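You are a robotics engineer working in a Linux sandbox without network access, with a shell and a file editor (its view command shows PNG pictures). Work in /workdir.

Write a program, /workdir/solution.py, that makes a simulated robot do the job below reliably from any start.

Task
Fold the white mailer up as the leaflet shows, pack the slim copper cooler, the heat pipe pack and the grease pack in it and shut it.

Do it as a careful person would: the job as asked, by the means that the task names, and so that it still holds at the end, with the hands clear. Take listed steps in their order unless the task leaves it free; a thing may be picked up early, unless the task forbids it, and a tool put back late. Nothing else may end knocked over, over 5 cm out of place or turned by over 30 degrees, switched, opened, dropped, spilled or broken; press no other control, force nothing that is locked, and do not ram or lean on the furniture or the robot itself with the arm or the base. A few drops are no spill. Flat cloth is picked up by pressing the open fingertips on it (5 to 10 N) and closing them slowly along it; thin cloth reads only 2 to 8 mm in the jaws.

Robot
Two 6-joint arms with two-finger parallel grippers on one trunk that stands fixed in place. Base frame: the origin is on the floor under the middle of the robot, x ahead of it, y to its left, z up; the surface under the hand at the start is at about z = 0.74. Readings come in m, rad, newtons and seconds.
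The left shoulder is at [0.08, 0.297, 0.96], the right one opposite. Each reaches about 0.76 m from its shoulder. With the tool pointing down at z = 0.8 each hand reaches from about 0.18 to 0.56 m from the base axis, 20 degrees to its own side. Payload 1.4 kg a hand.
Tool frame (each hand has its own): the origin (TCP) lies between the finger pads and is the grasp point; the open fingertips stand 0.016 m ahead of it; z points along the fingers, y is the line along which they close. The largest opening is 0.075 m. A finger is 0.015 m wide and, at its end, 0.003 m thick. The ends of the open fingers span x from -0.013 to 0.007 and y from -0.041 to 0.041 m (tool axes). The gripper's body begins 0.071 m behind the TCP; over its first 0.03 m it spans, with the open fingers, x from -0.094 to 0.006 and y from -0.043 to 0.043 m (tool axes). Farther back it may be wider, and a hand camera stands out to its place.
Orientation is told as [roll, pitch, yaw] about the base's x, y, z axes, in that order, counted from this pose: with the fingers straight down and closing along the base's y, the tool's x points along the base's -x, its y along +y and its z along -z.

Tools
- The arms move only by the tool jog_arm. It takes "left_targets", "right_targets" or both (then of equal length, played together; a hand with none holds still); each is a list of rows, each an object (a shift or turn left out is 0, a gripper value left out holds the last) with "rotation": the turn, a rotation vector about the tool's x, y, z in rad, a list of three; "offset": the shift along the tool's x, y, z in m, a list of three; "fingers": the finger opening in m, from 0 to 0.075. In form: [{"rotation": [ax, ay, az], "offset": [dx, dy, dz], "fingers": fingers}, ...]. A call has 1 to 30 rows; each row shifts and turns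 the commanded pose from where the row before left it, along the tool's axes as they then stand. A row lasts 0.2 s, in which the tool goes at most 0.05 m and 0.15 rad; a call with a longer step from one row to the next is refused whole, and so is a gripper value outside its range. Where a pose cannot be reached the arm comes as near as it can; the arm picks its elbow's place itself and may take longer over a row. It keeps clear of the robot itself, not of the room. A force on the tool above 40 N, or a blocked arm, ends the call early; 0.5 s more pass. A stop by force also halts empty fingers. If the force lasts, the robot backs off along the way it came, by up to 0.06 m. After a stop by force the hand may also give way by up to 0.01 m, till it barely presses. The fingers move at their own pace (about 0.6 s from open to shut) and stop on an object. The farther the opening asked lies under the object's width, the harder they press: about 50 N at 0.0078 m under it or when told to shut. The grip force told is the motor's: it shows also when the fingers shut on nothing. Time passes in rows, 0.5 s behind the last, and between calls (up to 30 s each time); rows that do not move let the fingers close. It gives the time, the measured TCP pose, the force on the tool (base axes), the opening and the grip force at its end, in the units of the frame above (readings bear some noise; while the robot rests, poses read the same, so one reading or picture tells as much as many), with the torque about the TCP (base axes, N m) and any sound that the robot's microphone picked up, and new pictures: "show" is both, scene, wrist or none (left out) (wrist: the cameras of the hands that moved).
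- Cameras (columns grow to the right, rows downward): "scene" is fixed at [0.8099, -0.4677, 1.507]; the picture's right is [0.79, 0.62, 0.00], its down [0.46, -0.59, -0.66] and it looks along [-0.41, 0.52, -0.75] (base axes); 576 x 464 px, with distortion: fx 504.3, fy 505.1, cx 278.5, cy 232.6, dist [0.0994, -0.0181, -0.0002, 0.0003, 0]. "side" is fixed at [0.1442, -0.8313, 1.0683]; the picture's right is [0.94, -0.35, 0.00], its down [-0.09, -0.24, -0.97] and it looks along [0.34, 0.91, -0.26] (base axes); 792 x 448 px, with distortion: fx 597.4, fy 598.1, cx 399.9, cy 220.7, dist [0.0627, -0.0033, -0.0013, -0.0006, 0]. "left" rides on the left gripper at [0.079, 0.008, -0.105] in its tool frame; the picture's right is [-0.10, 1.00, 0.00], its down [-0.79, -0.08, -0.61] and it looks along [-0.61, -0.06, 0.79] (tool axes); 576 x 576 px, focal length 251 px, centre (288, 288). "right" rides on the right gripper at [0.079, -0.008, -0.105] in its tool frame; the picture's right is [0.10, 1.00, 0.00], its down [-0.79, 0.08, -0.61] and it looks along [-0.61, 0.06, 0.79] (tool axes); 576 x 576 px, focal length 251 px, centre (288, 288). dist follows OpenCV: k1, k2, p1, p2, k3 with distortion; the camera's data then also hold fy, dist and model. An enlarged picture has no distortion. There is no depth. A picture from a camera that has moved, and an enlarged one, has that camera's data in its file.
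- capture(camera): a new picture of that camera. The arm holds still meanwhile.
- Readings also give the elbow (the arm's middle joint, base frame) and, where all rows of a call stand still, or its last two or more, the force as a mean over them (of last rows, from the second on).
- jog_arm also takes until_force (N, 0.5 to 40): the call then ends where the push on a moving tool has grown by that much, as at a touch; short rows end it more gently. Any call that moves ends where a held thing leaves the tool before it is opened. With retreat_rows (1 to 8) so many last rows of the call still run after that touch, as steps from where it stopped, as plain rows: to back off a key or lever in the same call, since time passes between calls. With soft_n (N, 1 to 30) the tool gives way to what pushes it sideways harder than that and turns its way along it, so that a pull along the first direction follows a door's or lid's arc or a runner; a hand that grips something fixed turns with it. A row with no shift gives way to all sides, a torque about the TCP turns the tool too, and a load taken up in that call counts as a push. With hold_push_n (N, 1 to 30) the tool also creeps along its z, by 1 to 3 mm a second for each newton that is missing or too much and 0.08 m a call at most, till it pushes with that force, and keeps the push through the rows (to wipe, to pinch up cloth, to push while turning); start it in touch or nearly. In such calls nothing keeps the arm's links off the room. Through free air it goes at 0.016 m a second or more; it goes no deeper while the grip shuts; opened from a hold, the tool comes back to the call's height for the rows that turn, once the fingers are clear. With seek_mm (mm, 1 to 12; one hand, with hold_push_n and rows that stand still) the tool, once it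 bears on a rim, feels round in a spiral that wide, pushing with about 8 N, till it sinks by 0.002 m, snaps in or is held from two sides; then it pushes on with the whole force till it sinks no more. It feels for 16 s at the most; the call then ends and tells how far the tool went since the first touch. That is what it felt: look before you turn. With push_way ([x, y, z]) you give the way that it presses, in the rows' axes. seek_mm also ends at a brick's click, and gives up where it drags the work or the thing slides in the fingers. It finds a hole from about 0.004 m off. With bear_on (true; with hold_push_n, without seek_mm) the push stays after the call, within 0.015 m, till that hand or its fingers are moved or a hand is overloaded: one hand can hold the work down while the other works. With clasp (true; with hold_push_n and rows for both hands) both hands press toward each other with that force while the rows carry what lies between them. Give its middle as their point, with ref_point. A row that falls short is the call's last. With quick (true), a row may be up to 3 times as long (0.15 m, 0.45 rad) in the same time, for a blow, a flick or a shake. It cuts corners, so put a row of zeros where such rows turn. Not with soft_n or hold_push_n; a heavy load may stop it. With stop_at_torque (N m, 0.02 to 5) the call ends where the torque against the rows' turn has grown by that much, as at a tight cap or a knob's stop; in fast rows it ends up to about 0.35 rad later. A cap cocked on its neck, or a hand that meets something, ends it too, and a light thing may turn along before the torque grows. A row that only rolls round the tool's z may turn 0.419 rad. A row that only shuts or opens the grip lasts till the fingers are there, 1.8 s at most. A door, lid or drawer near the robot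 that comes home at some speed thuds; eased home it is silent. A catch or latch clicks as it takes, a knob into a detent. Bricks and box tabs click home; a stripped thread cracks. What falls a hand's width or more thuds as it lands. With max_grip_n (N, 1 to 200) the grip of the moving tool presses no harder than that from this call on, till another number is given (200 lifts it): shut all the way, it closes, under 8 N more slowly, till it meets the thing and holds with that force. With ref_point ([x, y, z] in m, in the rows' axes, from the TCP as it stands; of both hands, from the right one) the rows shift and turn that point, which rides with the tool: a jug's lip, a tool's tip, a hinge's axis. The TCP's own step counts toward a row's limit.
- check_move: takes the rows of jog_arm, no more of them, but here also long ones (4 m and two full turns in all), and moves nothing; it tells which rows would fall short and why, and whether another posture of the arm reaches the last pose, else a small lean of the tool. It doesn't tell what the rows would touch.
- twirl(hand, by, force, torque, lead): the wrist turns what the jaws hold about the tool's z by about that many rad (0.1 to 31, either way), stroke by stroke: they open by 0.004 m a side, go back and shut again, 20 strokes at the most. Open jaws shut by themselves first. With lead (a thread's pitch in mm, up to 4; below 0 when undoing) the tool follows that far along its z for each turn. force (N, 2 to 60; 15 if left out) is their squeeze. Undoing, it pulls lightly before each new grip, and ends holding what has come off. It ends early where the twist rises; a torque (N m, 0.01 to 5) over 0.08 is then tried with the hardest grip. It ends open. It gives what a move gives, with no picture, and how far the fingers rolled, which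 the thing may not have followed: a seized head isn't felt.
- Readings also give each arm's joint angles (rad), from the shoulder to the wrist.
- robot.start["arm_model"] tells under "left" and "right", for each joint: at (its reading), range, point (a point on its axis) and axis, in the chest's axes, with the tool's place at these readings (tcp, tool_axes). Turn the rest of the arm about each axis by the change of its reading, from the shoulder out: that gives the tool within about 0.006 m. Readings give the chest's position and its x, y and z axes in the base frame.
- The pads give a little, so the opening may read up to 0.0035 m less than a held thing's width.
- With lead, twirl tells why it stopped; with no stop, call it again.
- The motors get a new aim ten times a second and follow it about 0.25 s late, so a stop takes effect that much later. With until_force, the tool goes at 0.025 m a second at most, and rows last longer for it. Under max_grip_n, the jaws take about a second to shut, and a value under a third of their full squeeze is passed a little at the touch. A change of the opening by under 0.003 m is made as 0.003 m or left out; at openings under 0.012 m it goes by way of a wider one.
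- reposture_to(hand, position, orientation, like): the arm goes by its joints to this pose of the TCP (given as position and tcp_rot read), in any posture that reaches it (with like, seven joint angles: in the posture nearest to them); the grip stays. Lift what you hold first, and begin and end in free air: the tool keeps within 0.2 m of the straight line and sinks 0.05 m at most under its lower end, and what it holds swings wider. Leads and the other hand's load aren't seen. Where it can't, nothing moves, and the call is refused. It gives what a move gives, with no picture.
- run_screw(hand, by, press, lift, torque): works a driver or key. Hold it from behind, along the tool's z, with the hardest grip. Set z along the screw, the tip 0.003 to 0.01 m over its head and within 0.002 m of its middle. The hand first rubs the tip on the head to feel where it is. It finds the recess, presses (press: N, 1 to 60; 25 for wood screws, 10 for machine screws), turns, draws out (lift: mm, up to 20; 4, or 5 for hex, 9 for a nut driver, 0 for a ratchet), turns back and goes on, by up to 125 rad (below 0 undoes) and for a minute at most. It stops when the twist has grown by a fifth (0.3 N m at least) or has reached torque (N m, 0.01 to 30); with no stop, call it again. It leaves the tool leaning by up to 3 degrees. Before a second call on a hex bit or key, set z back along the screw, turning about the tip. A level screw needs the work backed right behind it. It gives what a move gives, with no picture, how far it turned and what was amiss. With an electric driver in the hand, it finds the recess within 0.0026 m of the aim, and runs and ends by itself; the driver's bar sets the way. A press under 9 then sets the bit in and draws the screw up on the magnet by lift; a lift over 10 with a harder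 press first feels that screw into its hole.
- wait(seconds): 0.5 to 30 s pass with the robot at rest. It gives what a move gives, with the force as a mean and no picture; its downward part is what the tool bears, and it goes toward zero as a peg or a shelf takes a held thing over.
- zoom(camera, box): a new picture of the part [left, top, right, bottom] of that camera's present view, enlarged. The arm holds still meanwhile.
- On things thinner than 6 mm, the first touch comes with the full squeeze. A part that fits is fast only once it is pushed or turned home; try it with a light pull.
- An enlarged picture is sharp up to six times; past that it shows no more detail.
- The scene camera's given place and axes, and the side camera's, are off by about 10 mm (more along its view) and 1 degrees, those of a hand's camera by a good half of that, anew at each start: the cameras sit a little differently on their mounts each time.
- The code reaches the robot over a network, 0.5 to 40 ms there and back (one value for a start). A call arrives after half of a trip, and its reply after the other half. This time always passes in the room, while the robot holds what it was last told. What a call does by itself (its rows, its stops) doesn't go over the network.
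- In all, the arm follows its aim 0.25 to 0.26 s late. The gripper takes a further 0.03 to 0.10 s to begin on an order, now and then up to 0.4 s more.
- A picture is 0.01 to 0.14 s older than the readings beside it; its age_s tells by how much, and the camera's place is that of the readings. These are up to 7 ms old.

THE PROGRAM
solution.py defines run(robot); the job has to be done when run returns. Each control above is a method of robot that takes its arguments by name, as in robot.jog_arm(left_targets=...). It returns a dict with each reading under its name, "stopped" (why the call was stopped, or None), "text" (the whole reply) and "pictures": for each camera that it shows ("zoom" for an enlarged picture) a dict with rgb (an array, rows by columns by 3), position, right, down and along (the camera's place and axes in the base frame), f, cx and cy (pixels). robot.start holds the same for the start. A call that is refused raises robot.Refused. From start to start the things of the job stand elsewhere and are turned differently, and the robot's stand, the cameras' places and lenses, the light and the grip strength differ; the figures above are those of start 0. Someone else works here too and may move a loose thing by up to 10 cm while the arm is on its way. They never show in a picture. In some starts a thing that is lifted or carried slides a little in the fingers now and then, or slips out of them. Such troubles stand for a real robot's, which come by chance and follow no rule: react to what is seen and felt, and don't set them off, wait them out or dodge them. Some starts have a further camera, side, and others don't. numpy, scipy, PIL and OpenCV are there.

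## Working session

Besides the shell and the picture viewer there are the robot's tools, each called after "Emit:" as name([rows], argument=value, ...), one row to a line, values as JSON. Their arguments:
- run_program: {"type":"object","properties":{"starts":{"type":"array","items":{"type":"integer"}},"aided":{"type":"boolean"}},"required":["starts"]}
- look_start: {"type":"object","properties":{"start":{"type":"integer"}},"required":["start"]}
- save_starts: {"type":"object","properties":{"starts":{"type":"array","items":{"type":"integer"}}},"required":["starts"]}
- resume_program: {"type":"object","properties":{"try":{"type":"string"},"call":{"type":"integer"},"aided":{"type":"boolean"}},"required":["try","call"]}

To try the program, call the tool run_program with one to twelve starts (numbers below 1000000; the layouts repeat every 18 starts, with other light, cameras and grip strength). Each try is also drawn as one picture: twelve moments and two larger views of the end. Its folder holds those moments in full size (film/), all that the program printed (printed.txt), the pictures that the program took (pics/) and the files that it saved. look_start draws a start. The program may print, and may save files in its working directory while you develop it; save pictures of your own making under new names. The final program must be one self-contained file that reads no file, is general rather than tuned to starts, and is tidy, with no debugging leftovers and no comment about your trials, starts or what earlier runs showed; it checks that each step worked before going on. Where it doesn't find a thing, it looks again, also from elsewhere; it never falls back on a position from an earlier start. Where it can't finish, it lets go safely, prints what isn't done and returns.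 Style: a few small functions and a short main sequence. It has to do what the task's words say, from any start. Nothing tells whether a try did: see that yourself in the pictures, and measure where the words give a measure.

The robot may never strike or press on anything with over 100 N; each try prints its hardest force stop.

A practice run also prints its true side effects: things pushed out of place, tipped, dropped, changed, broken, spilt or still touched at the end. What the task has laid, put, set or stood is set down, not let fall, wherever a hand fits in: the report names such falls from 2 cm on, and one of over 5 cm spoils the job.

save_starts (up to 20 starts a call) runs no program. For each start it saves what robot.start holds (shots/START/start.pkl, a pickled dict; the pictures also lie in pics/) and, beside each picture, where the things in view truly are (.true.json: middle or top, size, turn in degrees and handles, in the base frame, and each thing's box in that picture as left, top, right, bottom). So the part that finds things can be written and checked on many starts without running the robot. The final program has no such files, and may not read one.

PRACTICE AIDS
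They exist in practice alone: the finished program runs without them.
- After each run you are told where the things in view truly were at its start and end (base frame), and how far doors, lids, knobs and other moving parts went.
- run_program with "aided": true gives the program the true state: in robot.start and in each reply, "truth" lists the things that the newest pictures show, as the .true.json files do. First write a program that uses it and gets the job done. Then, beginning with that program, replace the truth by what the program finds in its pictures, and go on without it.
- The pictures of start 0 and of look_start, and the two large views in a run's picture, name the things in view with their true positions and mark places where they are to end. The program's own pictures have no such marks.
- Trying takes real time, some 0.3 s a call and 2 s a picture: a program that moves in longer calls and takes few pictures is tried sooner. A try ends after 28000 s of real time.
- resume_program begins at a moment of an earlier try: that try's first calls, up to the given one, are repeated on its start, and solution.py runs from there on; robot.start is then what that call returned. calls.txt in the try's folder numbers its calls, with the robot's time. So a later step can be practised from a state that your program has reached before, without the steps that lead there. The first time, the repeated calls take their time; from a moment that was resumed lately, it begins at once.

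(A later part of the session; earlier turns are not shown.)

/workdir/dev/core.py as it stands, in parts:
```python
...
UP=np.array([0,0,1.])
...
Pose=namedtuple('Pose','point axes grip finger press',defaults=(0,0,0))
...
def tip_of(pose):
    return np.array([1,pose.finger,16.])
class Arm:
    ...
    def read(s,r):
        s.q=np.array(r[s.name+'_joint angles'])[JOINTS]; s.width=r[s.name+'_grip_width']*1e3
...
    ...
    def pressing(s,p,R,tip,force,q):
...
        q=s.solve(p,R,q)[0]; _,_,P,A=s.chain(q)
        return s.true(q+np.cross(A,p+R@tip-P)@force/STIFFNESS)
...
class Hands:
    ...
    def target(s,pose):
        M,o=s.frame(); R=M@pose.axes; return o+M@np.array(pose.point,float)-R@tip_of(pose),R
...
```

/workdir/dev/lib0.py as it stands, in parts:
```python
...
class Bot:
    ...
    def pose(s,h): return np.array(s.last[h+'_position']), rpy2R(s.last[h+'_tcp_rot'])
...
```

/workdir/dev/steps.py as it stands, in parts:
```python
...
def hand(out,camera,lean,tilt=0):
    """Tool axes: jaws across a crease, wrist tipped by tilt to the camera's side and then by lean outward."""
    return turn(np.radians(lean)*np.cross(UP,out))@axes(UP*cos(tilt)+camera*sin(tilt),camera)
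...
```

```bash
cd /workdir; ls; ls dev; cat dev/core.py
```

```text
dev
pics
runs
shots
solution.py
start0
__pycache__
an_cal.py
an_cal2.py
an_cal3.py
blank.py
cal.pkl
cal4.pkl
cal4.py
core.py
ctl.py
devh.py
fk.py
geo.py
gshape.py
kin.py
lib0.py
marks
mont.py
o.sh
poses.pkl
rect.py
show.sh
steps.py
stiff.py
top.py
import numpy as np, cv2
from collections import namedtuple
from scipy.spatial.transform import Rotation
TABLE=740.0
UP=np.array([0,0,1.])
def unit(v):
    v=np.array(v,float); return v/np.linalg.norm(v)
def turn(v):
    return cv2.Rodrigues(np.array(v,float))[0]
def turn_of(R):
    return Rotation.from_matrix(R).as_rotvec()
def sin(a): return np.sin(np.radians(a))
def cos(a): return np.cos(np.radians(a))

# ---------------------------------------------------------------- mailer
Panel=namedtuple('Panel','parent hinge out outline')
def make_panels():
    whole=lambda half:half+[(-x,y) for x,y in half[::-1] if x]
    ear=[(90,59.5),(139,59.5),(142.7,63),(142.7,105.7),(117.5,119.7),(90,122)]
    panels={'base':Panel(None,(0,0),(0,1),whole([(93.3,-56.5),(93.3,56.5)])),
        'front':Panel('base',(0,-56.5),(0,-1),whole([(90.5,-56.5),(90.5,-124),(10.5,-124),(9.1,-118.7),(5.3,-114.9),(0,-113.5)])),
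        'back':Panel('base',(0,56.5),(0,1),whole([(90.5,56.5),(90.5,124.5)])),
        'lid':Panel('back',(0,124.5),(0,1),whole([(82.7,124.5),(82.7,234)])),
        'flap':Panel('lid',(0,234),(0,1),whole([(77.7,234),(77.7,274),(75,284.5),(67.3,292.3),(56.7,295.3)]))}
    for s in(1,-1):
        for name,parent,x,outline in(('front ear','front',90,[(x,-y) for x,y in ear]),('back ear','back',90,ear),
            ('outer','base',93.3,[(93.3,-57.8),(161.3,-57.8),(161.3,57.8),(93.3,57.8)]),
            ('top',('outer',s),161.3,[(161.3,-53.7),(168.2,-53.5),(168.2,53.5),(161.3,53.7)]),
            ('inner',('top',s),168.2,[(168.2,-53.5),(234.5,-50.5),(234.5,-40),(238,-38),(238,-21),(234.5,-19),(234.5,19),(238,21),(238,38),(234.5,40),(234.5,50.5),(168.2,53.5)]),
            ('wing','lid',82,[(82,125.5),(91,128),(101,133),(111.5,141),(124,153),(141,173),(141,206.5),(82.7,227)])):
            panels[name,s]=Panel(parent,(s*x,0),(s,0),[(s*u,v) for u,v in outline])
    return panels
PANELS=make_panels()
def panel_frames(angles):
    frames={'base':(np.eye(3),np.zeros(3))}
    for name,p in PANELS.items():
        if p.parent:
            R,t=frames[p.parent]; h=np.r_[p.hinge,1.5]; Q=turn(np.radians(angles[name])*np.array([p.out[1],-p.out[0],0]))
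            frames[name]=R@Q,t+R@(h-Q@h)
    return frames

# ---------------------------------------------------------------- arms
JOINTS=[0,1,3,4,5,6]
PLAY=np.radians([0.35,1.3,0.9,1.2,1.1,1.0])
STIFFNESS=np.array([80,70,70,30,20,20])*1e3
Pose=namedtuple('Pose','point axes grip finger press',defaults=(0,0,0))
def axes(wrist,camera):
    z=-unit(wrist); x=unit(np.array(camera,float)-z*(z@camera)); return np.stack([x,np.cross(z,x),z],1)
def tip_of(pose):
    return np.array([1,pose.finger,16.])
class Arm:
    def __init__(s,name,start):
        m=start['arm_model'][name]; chest=np.array([0,0,0.96]); s.name=name
        s.at=np.array(m['at'])[JOINTS]; s.limits=np.array(m['range'])[JOINTS]+np.radians([[3,-3]]*3+[[7,-7],[5,-5],[4,-4]])
        s.points=(np.array(m['point'])[JOINTS]+chest)*1e3; s.axes=np.array([unit(a) for a in np.array(m['axis'])[JOINTS]])
        s.tcp=(np.array(m['tcp'])+chest)*1e3; s.tool=Rotation.from_matrix(np.array(m['tool_axes']).T).as_matrix()
        s.error=np.zeros(17); s.read(start); s.rebase(); s.grip=s.width
    def read(s,r):
        s.q=np.array(r[s.name+'_joint angles'])[JOINTS]; s.width=r[s.name+'_grip_width']*1e3
        s.force=np.array(r[s.name+'_ft_force']); s.moment=np.array(r[s.name+'_moment']); s.squeeze=r[s.name+'_finger_force']
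    def rebase(s):
        s.aim=s.q.copy(); s.goal=s.q.copy(); s.side=np.zeros(6)
    def chain(s,q):
        R=np.eye(3); t=np.zeros(3); P=[]; A=[]
        for p,a,d in zip(s.points,s.axes,q-s.at):
            P.append(R@p+t); A.append(R@a); Q=turn(a*d); t=t+R@(p-Q@p); R=R@Q
        return R@s.tcp+t,R@s.tool,np.array(P),np.array(A)
    def true(s,q=None,e=None):
        q=s.q if q is None else q; e=s.error if e is None else e
        p,R,P,A=s.chain(q); sag=7.5e-5*(A*np.cross(p+R@[-44,0,-90]-P,-UP)).sum(1)*[0,0,0,1,1,0]
        p,R=s.chain(q+e[:6]+sag)[:2]; B=turn([e[9],e[10],0])
        return B@(p-s.points[0])+s.points[0]+e[6:9],B@R
    def solve(s,p,R,q):
        for _ in range(40):
            pp,RR=s.true(q); e=np.r_[p-pp,150*turn_of(R@RR.T)]
            if e@e<0.002: break
            _,_,P,A=s.chain(q); J=np.vstack([np.cross(A,pp-P).T,150*A.T])
            dq=J.T@np.linalg.solve(J@J.T+20*np.eye(6),e)
            q=np.clip(q+dq*min(1,0.4/abs(dq).max()),*s.limits.T)
        return q,np.linalg.norm(e)
    def pressing(s,p,R,tip,force,q):
        """The pose to command so that the soft joints put this force on the fingertip."""
        q=s.solve(p,R,q)[0]; _,_,P,A=s.chain(q)
        return s.true(q+np.cross(A,p+R@tip-P)@force/STIFFNESS)
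    def posture(s,p,R):
        d=p-200*R[:,2]-s.points[0]; best=None
        for roll in(0,1.5,-1.5):
            q,miss=s.solve(p,R,np.array([np.arctan2(d[1],d[0]),0.24,1.4,1.0,1.57,roll]))
            if best is None or miss<best[1]: best=q,miss
            if miss<0.5: break
        return best
    def rows(s,path):
        """Rows that lead the joints through the path, each aimed past its dead band."""
        rows=[]; p0,R0=s.chain(s.aim)[:2]
        for q,grip in path:
            s.side=np.clip(s.side+(q-s.goal)/0.003,-1,1); s.goal=q; s.aim=q+PLAY*s.side
            p,R=s.chain(s.aim)[:2]; rows.append((R0.T@(p-p0)/1e3,turn_of(R0.T@R),grip)); p0,R0=p,R
        return rows
    def correction(s):
        error=s.goal-s.q; lead=s.aim-s.q; p0,R0=s.chain(s.aim)[:2]
        s.aim=np.where(abs(error)<0.0015,s.q+0.7*lead,np.where(error*lead>0,s.aim+error,s.goal+0.85*PLAY*np.sign(error)))
        p,R=s.chain(s.aim)[:2]
        return [(R0.T@(p-p0)/1e3,turn_of(R0.T@R),None)]

class Trouble(Exception): pass

class Hands:
    """Moves the two arms (keys 1: right, -1: left) through poses given in the mailer's frame, in mm."""
    def __init__(s,robot,start):
        s.robot=robot; s.arm={1:Arm('right',start),-1:Arm('left',start)}; s.place=np.zeros(3)
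    def frame(s):
        return turn([0,0,s.place[2]]),np.r_[s.place[:2],TABLE]
    def tip(s,h,finger=0):
        M,o=s.frame(); p,R=s.arm[h].true(); return M.T@(p+R@[1,finger,16]-o)
    def take(s,reply):
        for a in s.arm.values(): a.read(reply)
        s.reply=reply; return reply
    def send(s,rows,**options):
        parts=[max(1,*[int(np.ceil(max(np.linalg.norm(o)/0.048,np.linalg.norm(r)/0.145))) for o,r,_ in step]) for step in zip(*rows.values())]
        calls={}
        for h,steps in rows.items():
            out=calls[s.arm[h].name+'_targets']=[]
            for (o,r,grip),n in zip(steps,parts):
                for i in range(n):
                    out.append({'offset':(turn(r*i/n).T@o/n).tolist(),'rotation':(r/n).tolist()})
                    if grip is not None and grip!=s.arm[h].grip: out[-1]['fingers']=grip/1e3; s.arm[h].grip=grip
        for i in range(0,sum(parts),30):
            chunk={k:v[i:i+30] for k,v in calls.items()}
            text=s.robot.check_move(**chunk)['text']
            if 'every row' not in text: raise Trouble(text[:200])
            if s.take(s.robot.jog_arm(**chunk,**options))['stopped']:
                print('   STOPPED',s.reply['stopped'])
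                for h in rows: s.arm[h].rebase()
                return False
        return True
    def play(s,paths,settle,**options):
        n=max(map(len,paths.values()))+1
        done=s.send({h:s.arm[h].rows(path+path[-1:]*(n-len(path))) for h,path in paths.items()},**options)
        for _ in range(settle):
            if done and any(np.linalg.norm(s.arm[h].true()[0]-s.arm[h].true(s.arm[h].goal)[0])>0.8 for h in paths):
                s.send({h:s.arm[h].correction() for h in paths})
        return done
    def target(s,pose):
        M,o=s.frame(); R=M@pose.axes; return o+M@np.array(pose.point,float)-R@tip_of(pose),R
    def line(s,h,poses,step):
        a=s.arm[h]; q=a.goal; p0,R0=a.true(q); path=[]
        for pose in poses:
            p1,R1=s.target(pose); tip=tip_of(pose)
            if pose.press: p1,R1=a.pressing(p1,R1,tip,-pose.press*UP,q)
            t0,t1=p0+R0@tip,p1+R1@tip; d=turn_of(R0.T@R1)
            n=max(1,int(np.ceil(max(np.linalg.norm(t1-t0)/step,np.linalg.norm(d)/min(0.12,step/150)))))
            for i in range(1,n+1):
                R=R0@turn(d*i/n); q,miss=a.solve(t0+(t1-t0)*i/n-R@tip,R,q); path.append((q,pose.grip))
            if miss>1: print('   UNREACHABLE',h,np.round(pose.point),round(miss,1),np.degrees(q).round())
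            p0,R0=p1,R1
        return path
    def move(s,poses,step=20,settle=0,**options):
        """Straight lines of the fingertip; poses maps each moving hand to a list."""
        return s.play({h:s.line(h,p,step) for h,p in poses.items()},settle,**options)
    def swing(s,poses,settle=0):
        """Free-air travel, linear in the joints."""
        paths={}
        for h,stops in poses.items():
            a=s.arm[h]; q0=a.goal; paths[h]=[]
            for pose in stops:
                q1,miss=a.posture(*s.target(pose))
                if miss>1: print('   UNREACHABLE',h,np.round(pose.point),round(miss,1),np.degrees(q1).round())
                (p0,R0),(p1,R1)=a.true(q0),a.true(q1)
                n=1+int(max(np.linalg.norm(p1-p0)/38,np.linalg.norm(turn_of(R0.T@R1))/0.125,abs(q1-q0).max()/0.13))
                paths[h]+=[(q0+(q1-q0)*i/n,pose.grip) for i in range(1,n+1)]; q0=q1
        return s.play(paths,settle)
```

```bash
cd /workdir; cat dev/devh.py; cat dev/steps.py; cat solution.py; cat dev/fk.py; cat dev/o.sh dev/show.sh
```

```text
import sys,pickle,os,glob
from core import *
from PIL import Image
from blank import project
np.set_printoptions(precision=1,suppress=True,linewidth=200)
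TN={'front wall':'front','back wall':'back','lid':'lid','tuck flap':'flap'}
for w,s in(('right',1),('left',-1)):
    for a,b in(('front ear','front ear'),('back ear','back ear'),('outer wall','outer'),('wall top','top'),('inner wall','inner'),('lid wing','wing')): TN[w+' '+a]=(b,s)
def sh(k): return k[0].upper()+(k[1] if k=='flap' else '') if isinstance(k,str) else ''.join(w[0] for w in k[0].split())+'+-'[k[1]<0]
def gpoints(g):
    t=[0,10,22,39,51,58,70]; xm=[-5,-11,-20,-40,-60,-80,-98]; th=[2.5,5,8,12,16,18,20]; P=[]; lab=[]
    for k in(1,-1):
        for d in np.arange(0,80,4.):
            x0=np.interp(d,t,xm); T=np.interp(d,t,th)
            for x in np.linspace(x0,7,int((7-x0)/4)+2):
                for y in(0,T*np.interp(x,[x0,max(x0+1,-10)],[.4,1])): P.append((x,k*(g/2+y),16-d)); lab.append('f%+d t%d'%(k,d))
    W=max(43,g/2+22)
    for x in np.linspace(-94,6,21):
        for y in np.linspace(-W,W,21):
            for d in(80 if abs(y)>43 else 87,100): P.append((x,y,16-d)); lab.append('rail')
    for a in range(0,360,12):
        for d in range(100,211,8): P.append((-44+29*cos(a),29*sin(a),16-d)); lab.append('cyl')
        for d in range(210,290,8): P.append((-44+50*cos(a),50*sin(a),16-d)); lab.append('wrist')
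    for x in np.linspace(70,100,6):
        for y in np.linspace(-18,18,6):
            for d in(108,124,140): P.append((x,y,16-d)); lab.append('cam')
    for x in range(-15,80,5): P.append((x,0,-125)); lab.append('stalk')
    return np.array(P),lab
def pdist(P,poly):
    A=np.array(poly,float); B=np.roll(A,-1,0); d=B-A; v=P[:,None,:2]-A
    t=np.clip((v*d).sum(2)/(d*d).sum(1),0,1); e=np.linalg.norm(v-t[...,None]*d,axis=2).min(1)
    c=((A[:,1]>P[:,1:2])!=(B[:,1]>P[:,1:2]))&(P[:,:1]<A[:,0]+d[:,0]*(P[:,1:2]-A[:,1])/np.where(d[:,1]==0,1e-9,d[:,1]))
    return np.hypot(np.where(c.sum(1)%2,0,e),P[:,2]-1.5)-1.5
class Counter:
    def __init__(s,r,n): s.r=r; s.n=n; s.start=r.start
    def __getattr__(s,k):
        f=getattr(s.r,k)
        def g(**a): s.n+=1; return f(**a)
        return g
class Dev(Hands):
    fake=False; k=0; verbose=True
    def move(s,poses,*a,**k):
        r=Hands.move(s,poses,*a,**k); s.report(poses); return r
    def swing(s,poses,*a,**k):
        r=Hands.swing(s,poses,*a,**k); s.report(poses); return r
    def report(s,poses):
        if not s.verbose: return
        for h,p in poses.items():
            a=s.arm[h]; p=p[-1]
            if s.fake: print(' LR'[(h+3)//2],np.round(p.point),'q',np.degrees(a.goal).round().astype(int).tolist(),s.clear(h))
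            else: print(' LR'[(h+3)//2],np.round(p.point),'e',s.tip(h,p.finger)-p.point,'F',(s.frame()[0].T@a.force).round(),'w %.1f/%.0f t %.0f'%(a.width,a.squeeze,s.reply['clock']))
    def cloud(s,h,q=None):
        a=s.arm[h]; p,R=a.true(a.goal if q is None else q); G,lab=gpoints(a.grip); return G@R.T+p,lab
    def clear(s,h):
        W,lab=s.cloud(h); M,o=s.frame(); P=(W-o)@M; out=[]; deep=np.array([not(l[0]=='f' and int(l.split('t')[1])<9) for l in lab])
        for n,(R,t) in panel_frames(s.angle).items():
            d=pdist((P-t)@R,PANELS[n].outline)+np.where(deep,0,0 if abs(R[2,2])<.999 else 99)
            d=d+np.where(P[:,2]<12,99*(abs(R[2,2])>.999),0); i=d.argmin()
            if d[i]<7: out.append('%s:%.0f(%s)'%(sh(n),d[i],lab[i]))
        d=np.linalg.norm(np.maximum(W[:,[0,2]]-[172,850],0),axis=1); i=d.argmin()
        if d[i]<10: out.append('BEAM:%.0f(%s)'%(d[i] if d[i] else (W[:,0]-172)[d==0].min(),lab[i]))
        body=np.array([l[0]!='f' for l in lab]); 
        if P[body,2].min()<25: out.append('TABLE:%.0f'%P[body,2].min())
        from scipy.spatial import cKDTree
        d=cKDTree(s.cloud(-h)[0]).query(W)[0].min()
        if d<45: out.append('ARM:%.0f'%d)
        return ' '.join(out)
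    def play(s,paths,settle,**o):
        if not s.fake: return Hands.play(s,paths,settle,**o)
        for h,p in paths.items():
            a=s.arm[h]; a.q=a.goal=a.aim=p[-1][0]; a.grip=a.width=p[-1][1]
        s.time+=0.7+0.2*max(map(len,paths.values()))+settle*.7
        return True
    def wait(s,t):
        if s.fake: s.time+=t
        else: s.take(s.robot.wait(seconds=t))
    def look(s,cam,pt=None,half=100,sync=False):
        if s.fake: return
        s.k+=1; name=f'e{s.k:02d}'; M,o=s.frame()
        if cam in(1,-1):
            p,R=s.arm[cam].true(); sg=-cam; cam=s.arm[cam].name
            c=dict(position=(p+R@[79,8*sg,-105])/1e3,right=R@[-.1*sg,1,0],down=R@[-.79,-.08*sg,-.61],along=R@[-.61,-.06*sg,.79],f=251,cx=288,cy=288); H=W=576
        else: c=s.start['pictures'][cam]; H,W=c['rgb'].shape[:2]
        if pt is None: r=s.robot.capture(camera=cam); pic=r['pictures'][cam]
        else:
            P=(o+M@pt)/1e3; u,v=project(c,P); k=c['f']*half/1e3/((P-c['position'])@c['along'])
            r=s.robot.zoom(camera=cam,box=[int(max(0,u-k)),int(max(0,v-k)),int(min(W,u+k)),int(min(H,v+k))]); pic=r['pictures']['zoom']
        Image.fromarray(pic['rgb']).save(name+'.png'); T=r.get('truth',[])
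        pickle.dump((cam,pic,T,{h:a.q for h,a in s.arm.items()},s.place.copy()),open(name+'.pkl','wb'))
        now={TN[t['name'][13:]]:t['now'] for t in T if 'now' in t}; s.now=now; m=[t for t in T if t['name']=='white mailer']
        print('  >>',name,' '.join(f'{sh(k)}={v:.0f}' for k,v in sorted(now.items(),key=lambda kv:sh(kv[0])) if abs(v)>0.6),'|',*[(t['centre'],t['yaw'],t['tilt']) for t in m])
        if sync and m:
            new=np.r_[np.array(m[0]['centre'][:2])*1e3,np.radians(m[0]['yaw'])]; d=new-s.place; d[2]=(d[2]+np.pi)%(2*np.pi)-np.pi
            s.place=s.place+np.where(abs(d)>[.7,.7,.011],d,0)
        sys.stdout.flush(); return now
    def mark(s,name):
        if s.fake: print('-----',name,round(s.time)); return
        r=s.robot; s.calls=r.n; s.robot=None; s.reply=dict(s.reply,pictures=None); s.where=os.path.basename(os.getcwd())
        pickle.dump(s,open(f'/workdir/dev/marks/{name}.pkl','wb')); s.robot=r; print('----- MARK',name,s.where,'call',r.n); sys.stdout.flush()
def begin(robot,mark=None,start=4,cx=None):
    if robot is not None: sys.stdout=open('out.txt','w')
    if mark and robot is not None:
        b=pickle.load(open(f'/workdir/dev/marks/{mark}.pkl','rb')); b.robot=Counter(robot,b.calls); b.k=0; return b
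    st=pickle.load(open(f'/workdir/shots/{start}/start.pkl','rb')); b=Dev(robot and Counter(robot,0),st); b.start=st; b.angle={k:0 for k in PANELS}
    c=pickle.load(open('/workdir/dev/cal4.pkl','rb'))
    for a in b.arm.values(): a.error=c[a.name].copy(); a.error[6:9]*=1e3; a.error[11:14]*=1e3
    x,y,a=pickle.load(open('/workdir/dev/poses.pkl','rb'))[start]; b.place=np.array([cx or x*1e3,y*1e3,a]); b.fake=robot is None; b.time=0
    return b
from core import *
X,Y=np.array([1.,0,0]),np.array([0,1.,0])
def hand(out,camera,lean,tilt=0):
    """Tool axes: jaws across a crease, wrist tipped by tilt to the camera's side and then by lean outward."""
    return turn(np.radians(lean)*np.cross(UP,out))@axes(UP*cos(tilt)+camera*sin(tilt),camera)
def outer(R,out,grip):
    return np.sign(R[:,1]@out)*grip/2
def raised(pose,z):
    return pose._replace(point=np.r_[pose.point[:2],z],press=0)
def holder(h,x,y,lean=30,tilt=15):
    return Pose(np.array([x,y,3.]),hand(h*X,-Y,lean,tilt),0,0,8)
def rest(h): return Pose(np.array([h*270,-20,130.]),hand(h*X,-Y,10,0),0)

def prise(b,h,name,hinge,out,camera,length,tilt=0,also={},top=34):
    for attempt in range(4):
        if prise1(b,h,name,hinge,out,camera,length,tilt,also,top): return
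        b.look('side',hinge,80,True)
def prise1(b,h,name,hinge,out,camera,length,tilt,also,top):
    grip=length-3; shut=length-28; k=outer(hand(out,camera,0,tilt),out,grip); axis=b.frame()[0]@np.cross(UP,out)
    at=lambda lean,z,grip=grip:Pose(hinge+out*(length+4)+z*UP+camera*(z<0)*tilt/5,hand(out,camera,lean,tilt),grip,k)
    b.swing({h:[at(5,60)],**also}); b.move({h:[at(5,8)]},settle=2)
    b.move({h:[at(5,-18)]},8); free=b.arm[h].moment@axis
    for lean in np.arange(2.8,-3,-0.6):
        b.move({h:[at(lean,-18)]},6); print('   lean',round(lean,1),np.round((b.arm[h].moment@axis-free)/grip*1e3,1))
        if (b.arm[h].moment@axis-free)/grip*1e3>7 or b.fake: break
    b.move({h:[at(lean,-18,shut)]},max_grip_n=10)
    w=length-7 if b.fake else b.arm[h].width; k=-np.sign(k)*w/2
    pivot=hinge+7*out if b.fake else b.tip(h,k); pivot[2]=-17; pivot+=camera*tilt/5
    roll=[Pose(pivot,hand(out,camera,-a,tilt),shut,k) for a in range(0,top-3,2)]
    b.move({h:roll},6); b.look('side',hinge+out*30+20*UP,70); held=b.fake or b.arm[h].width>shut+3
    z=(b.tip(h,k)[2] if held and not b.fake else 6)+1; loose=raised(roll[-1],z)
    b.move({h:[loose,loose,loose._replace(grip=length),raised(loose,z+3)._replace(grip=length)]},24)
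    b.move({h:[raised(loose,55)._replace(grip=length)]},30,max_grip_n=200)
    b.angle[name]=14; return held

def overfold(b,h,name,hinge,out,camera,length,to,hold,lean=40,tilt=0,grip=0):
    R=hand(out,camera,lean,tilt); k=outer(R,out,grip); r=length-12
    at=lambda u,z:Pose(hinge+u*out+z*UP,R,grip,k)
    arc=lambda a:at((r-np.interp(a,[50,90],[grip/12,0]))*cos(a),1.5+(r-np.interp(a,[50,90],[grip/12,0]))*sin(a))
    gap=4 if grip else 16
    b.swing({h:[at(length+gap,60)],-h:[raised(hold,60)]})
    b.move({h:[at(length+gap,12)],-h:[raised(hold,8)]},settle=1)
    b.move({h:[at(length+gap,3.5)],-h:[hold]},8)
    b.move({h:[at(length-7-grip/25,4)]+[arc(a) for a in np.linspace(20,to-2,14)]},10,settle=1)
    b.angle[name]=to; b.look('side',hinge+30*UP,80); b.wait(4)
    b.move({h:[arc(a) for a in np.linspace(to-12,70,7)]+[at(r*cos(70)+8,length+25)]},14)
    b.angle[name]=90; b.move({-h:[raised(hold,60)]})
    b.look('side',hinge+30*UP,80,True)

def front_wall(b):
    H=np.array([70,-56.5,0])
    prise(b,1,'front',H,-Y,X,67.5,also={-1:[rest(-1)]}); b.look('side',H,80,True)
    overfold(b,1,'front',H+12*X,-Y,X,67.5,152,holder(-1,-60,-20,20,8),lean=20,grip=75)

def front_ear(b,h):
    H=np.array([h*90,-56.5,0]); R=lambda a:axes(h*X*sin(40)+UP*cos(40)+Y*np.interp(a,[90,160],[0,0.25]),h*X); hold=holder(-h,-h*35,10,12,8)
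    arc=lambda a,z=18:Pose(H+40*(h*X*cos(a)+Y*sin(a))+[0,np.interp(a,[60,120],[-3,3]),z],R(a))
    b.swing({h:[arc(-38,110)],-h:[raised(hold,110)]}); b.move({h:[arc(-38)],-h:[raised(hold,8)]},settle=1)
    b.move({-h:[hold]},8)
    b.move({h:[arc(a) for a in np.linspace(-15,160,16)]},10,settle=1); b.angle['front ear',h]=155
    b.look('scene',H+30*UP,90); b.wait(4)
    b.move({h:[arc(a) for a in np.linspace(145,65,7)]},14); b.angle['front ear',h]=90
    b.move({h:[arc(55,110)],-h:[raised(hold,110)]}); b.look('scene',H+30*UP,90,True)

def back_ear(b,h):
    H=np.array([h*90,76,0])
    prise(b,h,('back ear',h),H,h*X,-Y,52.7,tilt=15,also={-h:[rest(-h)]}); b.look('side',H,80,True)
    overfold(b,h,('back ear',h),H,h*X,-Y,52.7,157,holder(-h,-h*25,35,15,15),tilt=10)

def side_lift(b,h):
    H=np.array([h*168.2,0,0])
    prise(b,h,('inner',h),H,h*X,-Y,66.3,also={-h:[rest(-h)]}); b.look('side',H,80,True)
import sys; sys.path.insert(0,'/workdir/dev')
from devh import *; from steps import *
def run(robot):
    b=begin(robot,'sl')
    front_wall(b); b.mark('fw'); front_ear(b,1); b.mark('fe1'); front_ear(b,-1); b.mark('fe2')
import sys; sys.path.insert(0,'/workdir/dev')
from devh import *; from steps import *
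b=begin(None,cx=float(sys.argv[1]))
exec(sys.argv[2])
#!/bin/bash
cd /workdir; d=$(ls -d runs/* | tail -1); echo $d; grep -E "${1:-.}" $d/out.txt | cut -c1-${2:-140}
#!/bin/bash
# show.sh cols width
cd /workdir; d=$(ls -dt runs/* | head -1); cd $d; cut -c1-170 out.txt | tail -${3:-80}; python3 ../../dev/mont.py /workdir/pics/m.png ${1:-4} ${2:-400} $(ls e??.png | tail -${4:-30})
```

View /workdir/start0/pics/000_scene.png

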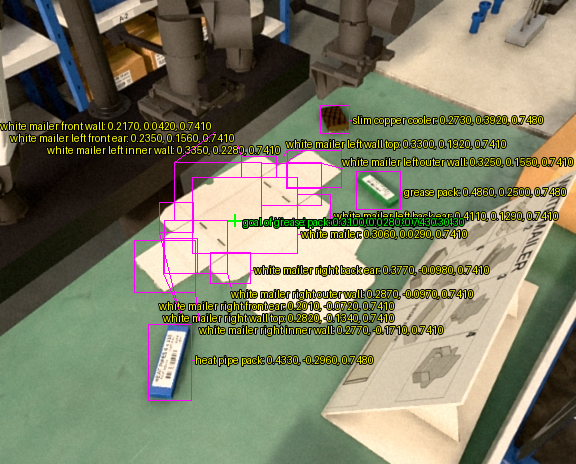

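View /workdir/pics/leaf.png

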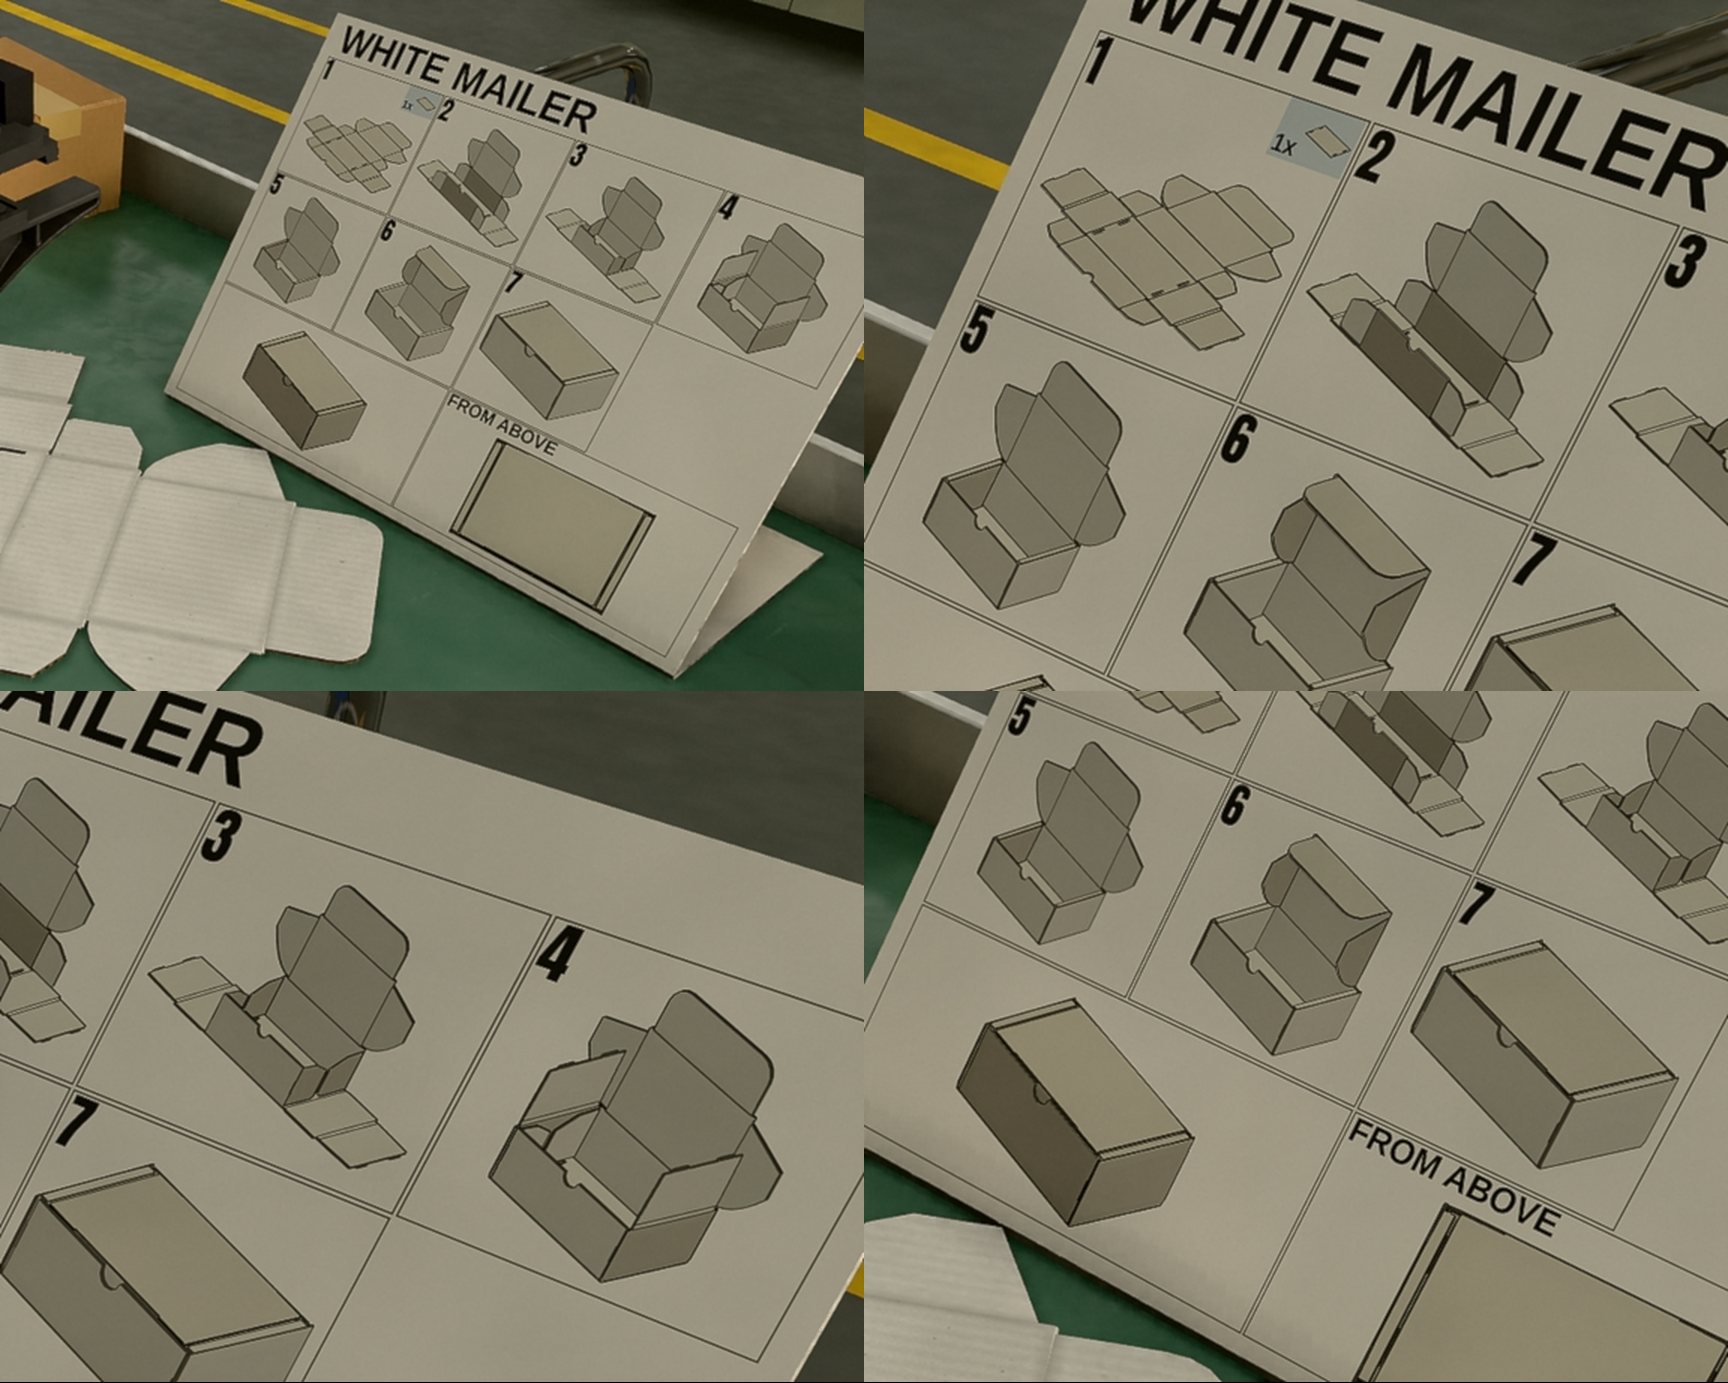

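```bash
cd /workdir; python3 - <<'E'
import re
s=open('dev/steps.py').read()
s=s.replace("""    return Pose(np.array([x,y,3.]),hand(h*X,-Y,lean,tilt),0,0,8)""","""    return Pose(np.array([x,y,3.]),hand(h*X,-Y,lean,tilt),0,0,np.array([h*0.55*max(0,lean-12),0,-16.]))""")
s=s.replace("H+12*X,-Y,X,67.5,152","H+4*X,-Y,X,67.5,152")
open('dev/steps.py','w').write(s)
s=open('dev/core.py').read()
s=s.replace("""            p1,R1=s.target(pose); tip=tip_of(pose)
            if pose.press: p1,R1=a.pressing(p1,R1,tip,-pose.press*UP,q)
""","""            p1,R1=s.target(pose); tip=tip_of(pose)
""").replace("o+M@np.array(pose.point,float)-R@tip_of(pose),R","o+M@(np.array(pose.point,float)+pose.press)-R@tip_of(pose),R")
i=s.index("    def pressing"); j=s.index("    def posture")
s=s[:i]+s[j:]
s=s.replace("STIFFNESS=np.array([80,70,70,30,20,20])*1e3\n","")
open('dev/core.py','w').write(s)
E
python3 dev/fk.py 357 "
b.angle['back ear',1]=b.angle['back ear',-1]=92
front_wall(b); b.mark('fw'); front_ear(b,1); b.mark('fe1'); front_ear(b,-1)" | grep -E ":|---|UNR"
```

```text
R [  74. -128.   60.] q [66, 18, 121, 29, 108, -24] ARM:41
L [-60. -20.  60.] q [30, 20, 123, 16, 78, 35] ARM:41
R [  74. -128.   12.] q [66, 26, 124, 18, 109, -24] F:6(f+1 t4) BEAM:1(rail) ARM:41
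L [-60. -20.   8.] q [30, 29, 126, 5, 78, 35] ARM:41
R [  74. -128.    4.] q [66, 27, 125, 16, 109, -24] BEAM:1(rail)
L [-60. -20.   3.] q [30, 33, 127, 0, 77, 34] be-:4(f+1 t64)
R [74. -8. 29.] q [49, 33, 107, 23, 105, -41] be+:7(f-1 t0) ARM:31
L [-60. -20.  60.] q [30, 20, 123, 16, 78, 35] ARM:34
----- fw 35
R [ 52. -40.  18.] q [32, 34, 116, 17, 49, -47] ARM:41
----- fe1 54
L [-52. -40.  18.] q [28, 32, 119, 19, 49, -52] ARM:41
```

Emit:
resume_program(try="028_start4", call=124, aided=true)

```text
start 4: the program ran to its end; ended at 203 s after 81 calls; force stops 0; side effects: none; picture: runs/032_start4/film.png
truly, at the start (base frame, m): white mailer middle [0.359, 0.013, 0.741], turned -90.0 degrees; slim copper cooler middle [0.464, 0.322, 0.748], turned 128.0 degrees; white mailer inside top [0.363, 0.013, 0.743], turned -90.0 degrees; heat pipe pack middle [0.448, -0.297, 0.748], turned -32.0 degrees; grease pack middle [0.633, 0.233, 0.748], turned -173.0 degrees; white mailer right outer wall middle [0.358, -0.115, 0.741], turned to -0.0 degrees (shut 90.0, open 0.0); white mailer right front ear middle [0.269, -0.101, 0.741], turned to -0.0 degrees (shut 90.0, open 0.0); white mailer right wall top middle [0.358, -0.152, 0.741], turned to 0.0 degrees (shut 90.0, open 0.0); white mailer right inner wall middle [0.358, -0.189, 0.741], turned to 0.0 degrees (shut 90.0, open 0.0); white mailer right back ear middle [0.448, -0.103, 0.741], turned to 0.0 degrees (shut 90.0, open 0.0); white mailer front wall middle [0.269, 0.014, 0.741], turned to 0.0 degrees (shut 90.0, open 0.0); white mailer back wall middle [0.45, 0.012, 0.741], turned to -0.0 degrees (shut 90.0, open 0.0); white mailer right lid wing middle [0.538, -0.096, 0.741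], turned to 0.0 degrees (shut 90.0, open 0.0); white mailer left front ear middle [0.271, 0.129, 0.741], turned to -0.0 degrees (shut 90.0, open 0.0); white mailer lid middle [0.539, 0.011, 0.741], turned to -0.0 degrees (shut 90.0, open 0.0); white mailer left outer wall middle [0.361, 0.14, 0.741], turned to -0.0 degrees (shut 90.0, open 0.0)
truly, at the end (base frame, m): white mailer middle [0.366, 0.015, 0.741], turned -87.0 degrees; slim copper cooler middle [0.464, 0.322, 0.748], turned 128.0 degrees; white mailer inside top [0.37, 0.015, 0.743], turned -87.0 degrees; heat pipe pack middle [0.448, -0.297, 0.748], turned -32.0 degrees; grease pack middle [0.633, 0.233, 0.748], turned -173.0 degrees; white mailer left outer wall middle [0.359, 0.142, 0.742], turned to 0.1 degrees (shut 90.0, open 0.0); white mailer left front ear middle [0.271, 0.125, 0.747], turned to -0.8 degrees (shut 90.0, open 0.0); white mailer left wall top middle [0.357, 0.18, 0.742], turned to -0.8 degrees (shut 90.0, open 0.0); white mailer right back ear middle [0.461, -0.069, 0.767], turned to 91.7 degrees (shut 90.0, open 0.0); white mailer left inner wall middle [0.355, 0.216, 0.747], turned to 9.7 degrees (shut 90.0, open 0.0); white mailer right outer wall middle [0.374, -0.112, 0.742], turned to 0.1 degrees (shut 90.0, open 0.0); white mailer back wall middle [0.457, 0.02, 0.741], turned to -0.0 degrees (shut 90.0, open 0.0); white mailer left back ear middle [0.45, 0.109, 0.767], turned to 91.4 degrees (shut 90.0, open 0.0); white mailer front wall middle [0.277, 0.01, 0.748], turned to 10.6 degrees (shut 90.0, open 0.0); white mailer right front ear middle [0.285, -0.105, 0.748], turned to 0.0 degrees (shut 90.0, open 0.0); white mailer right wall top middle [0.376, -0.15, 0.742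], turned to -1.1 degrees (shut 90.0, open 0.0)
truly, parts that move: white mailer right outer wall turns from 90 (shut) to 0 (open) degrees: -0 at the start, -0 to 0.1 on the way, 0.1 at the end; white mailer right front ear turns from 90 (shut) to 0 (open) degrees: -0 at the start, -0 to -0 on the way, 0 at the end; white mailer right wall top turns from 90 (shut) to 0 (open) degrees: 0 at the start, -1.1 to 0 on the way, -1.1 at the end; white mailer right inner wall turns from 90 (shut) to 0 (open) degrees: 0 at the start, 0 to 8.3 on the way, 8.3 at the end; white mailer right back ear turns from 90 (shut) to 0 (open) degrees: 0 at the start, 0 to 91.7 on the way, 91.7 at the end; white mailer front wall turns from 90 (shut) to 0 (open) degrees: 0 at the start, 0 to 31.6 on the way, 10.6 at the end; white mailer back wall turns from 90 (shut) to 0 (open) degrees: -0 at the start, -0 to -0 on the way, -0 at the end; white mailer right lid wing turns from 90 (shut) to 0 (open) degrees: 0 at the start, 0 to 0 on the way, 0 at the end
```

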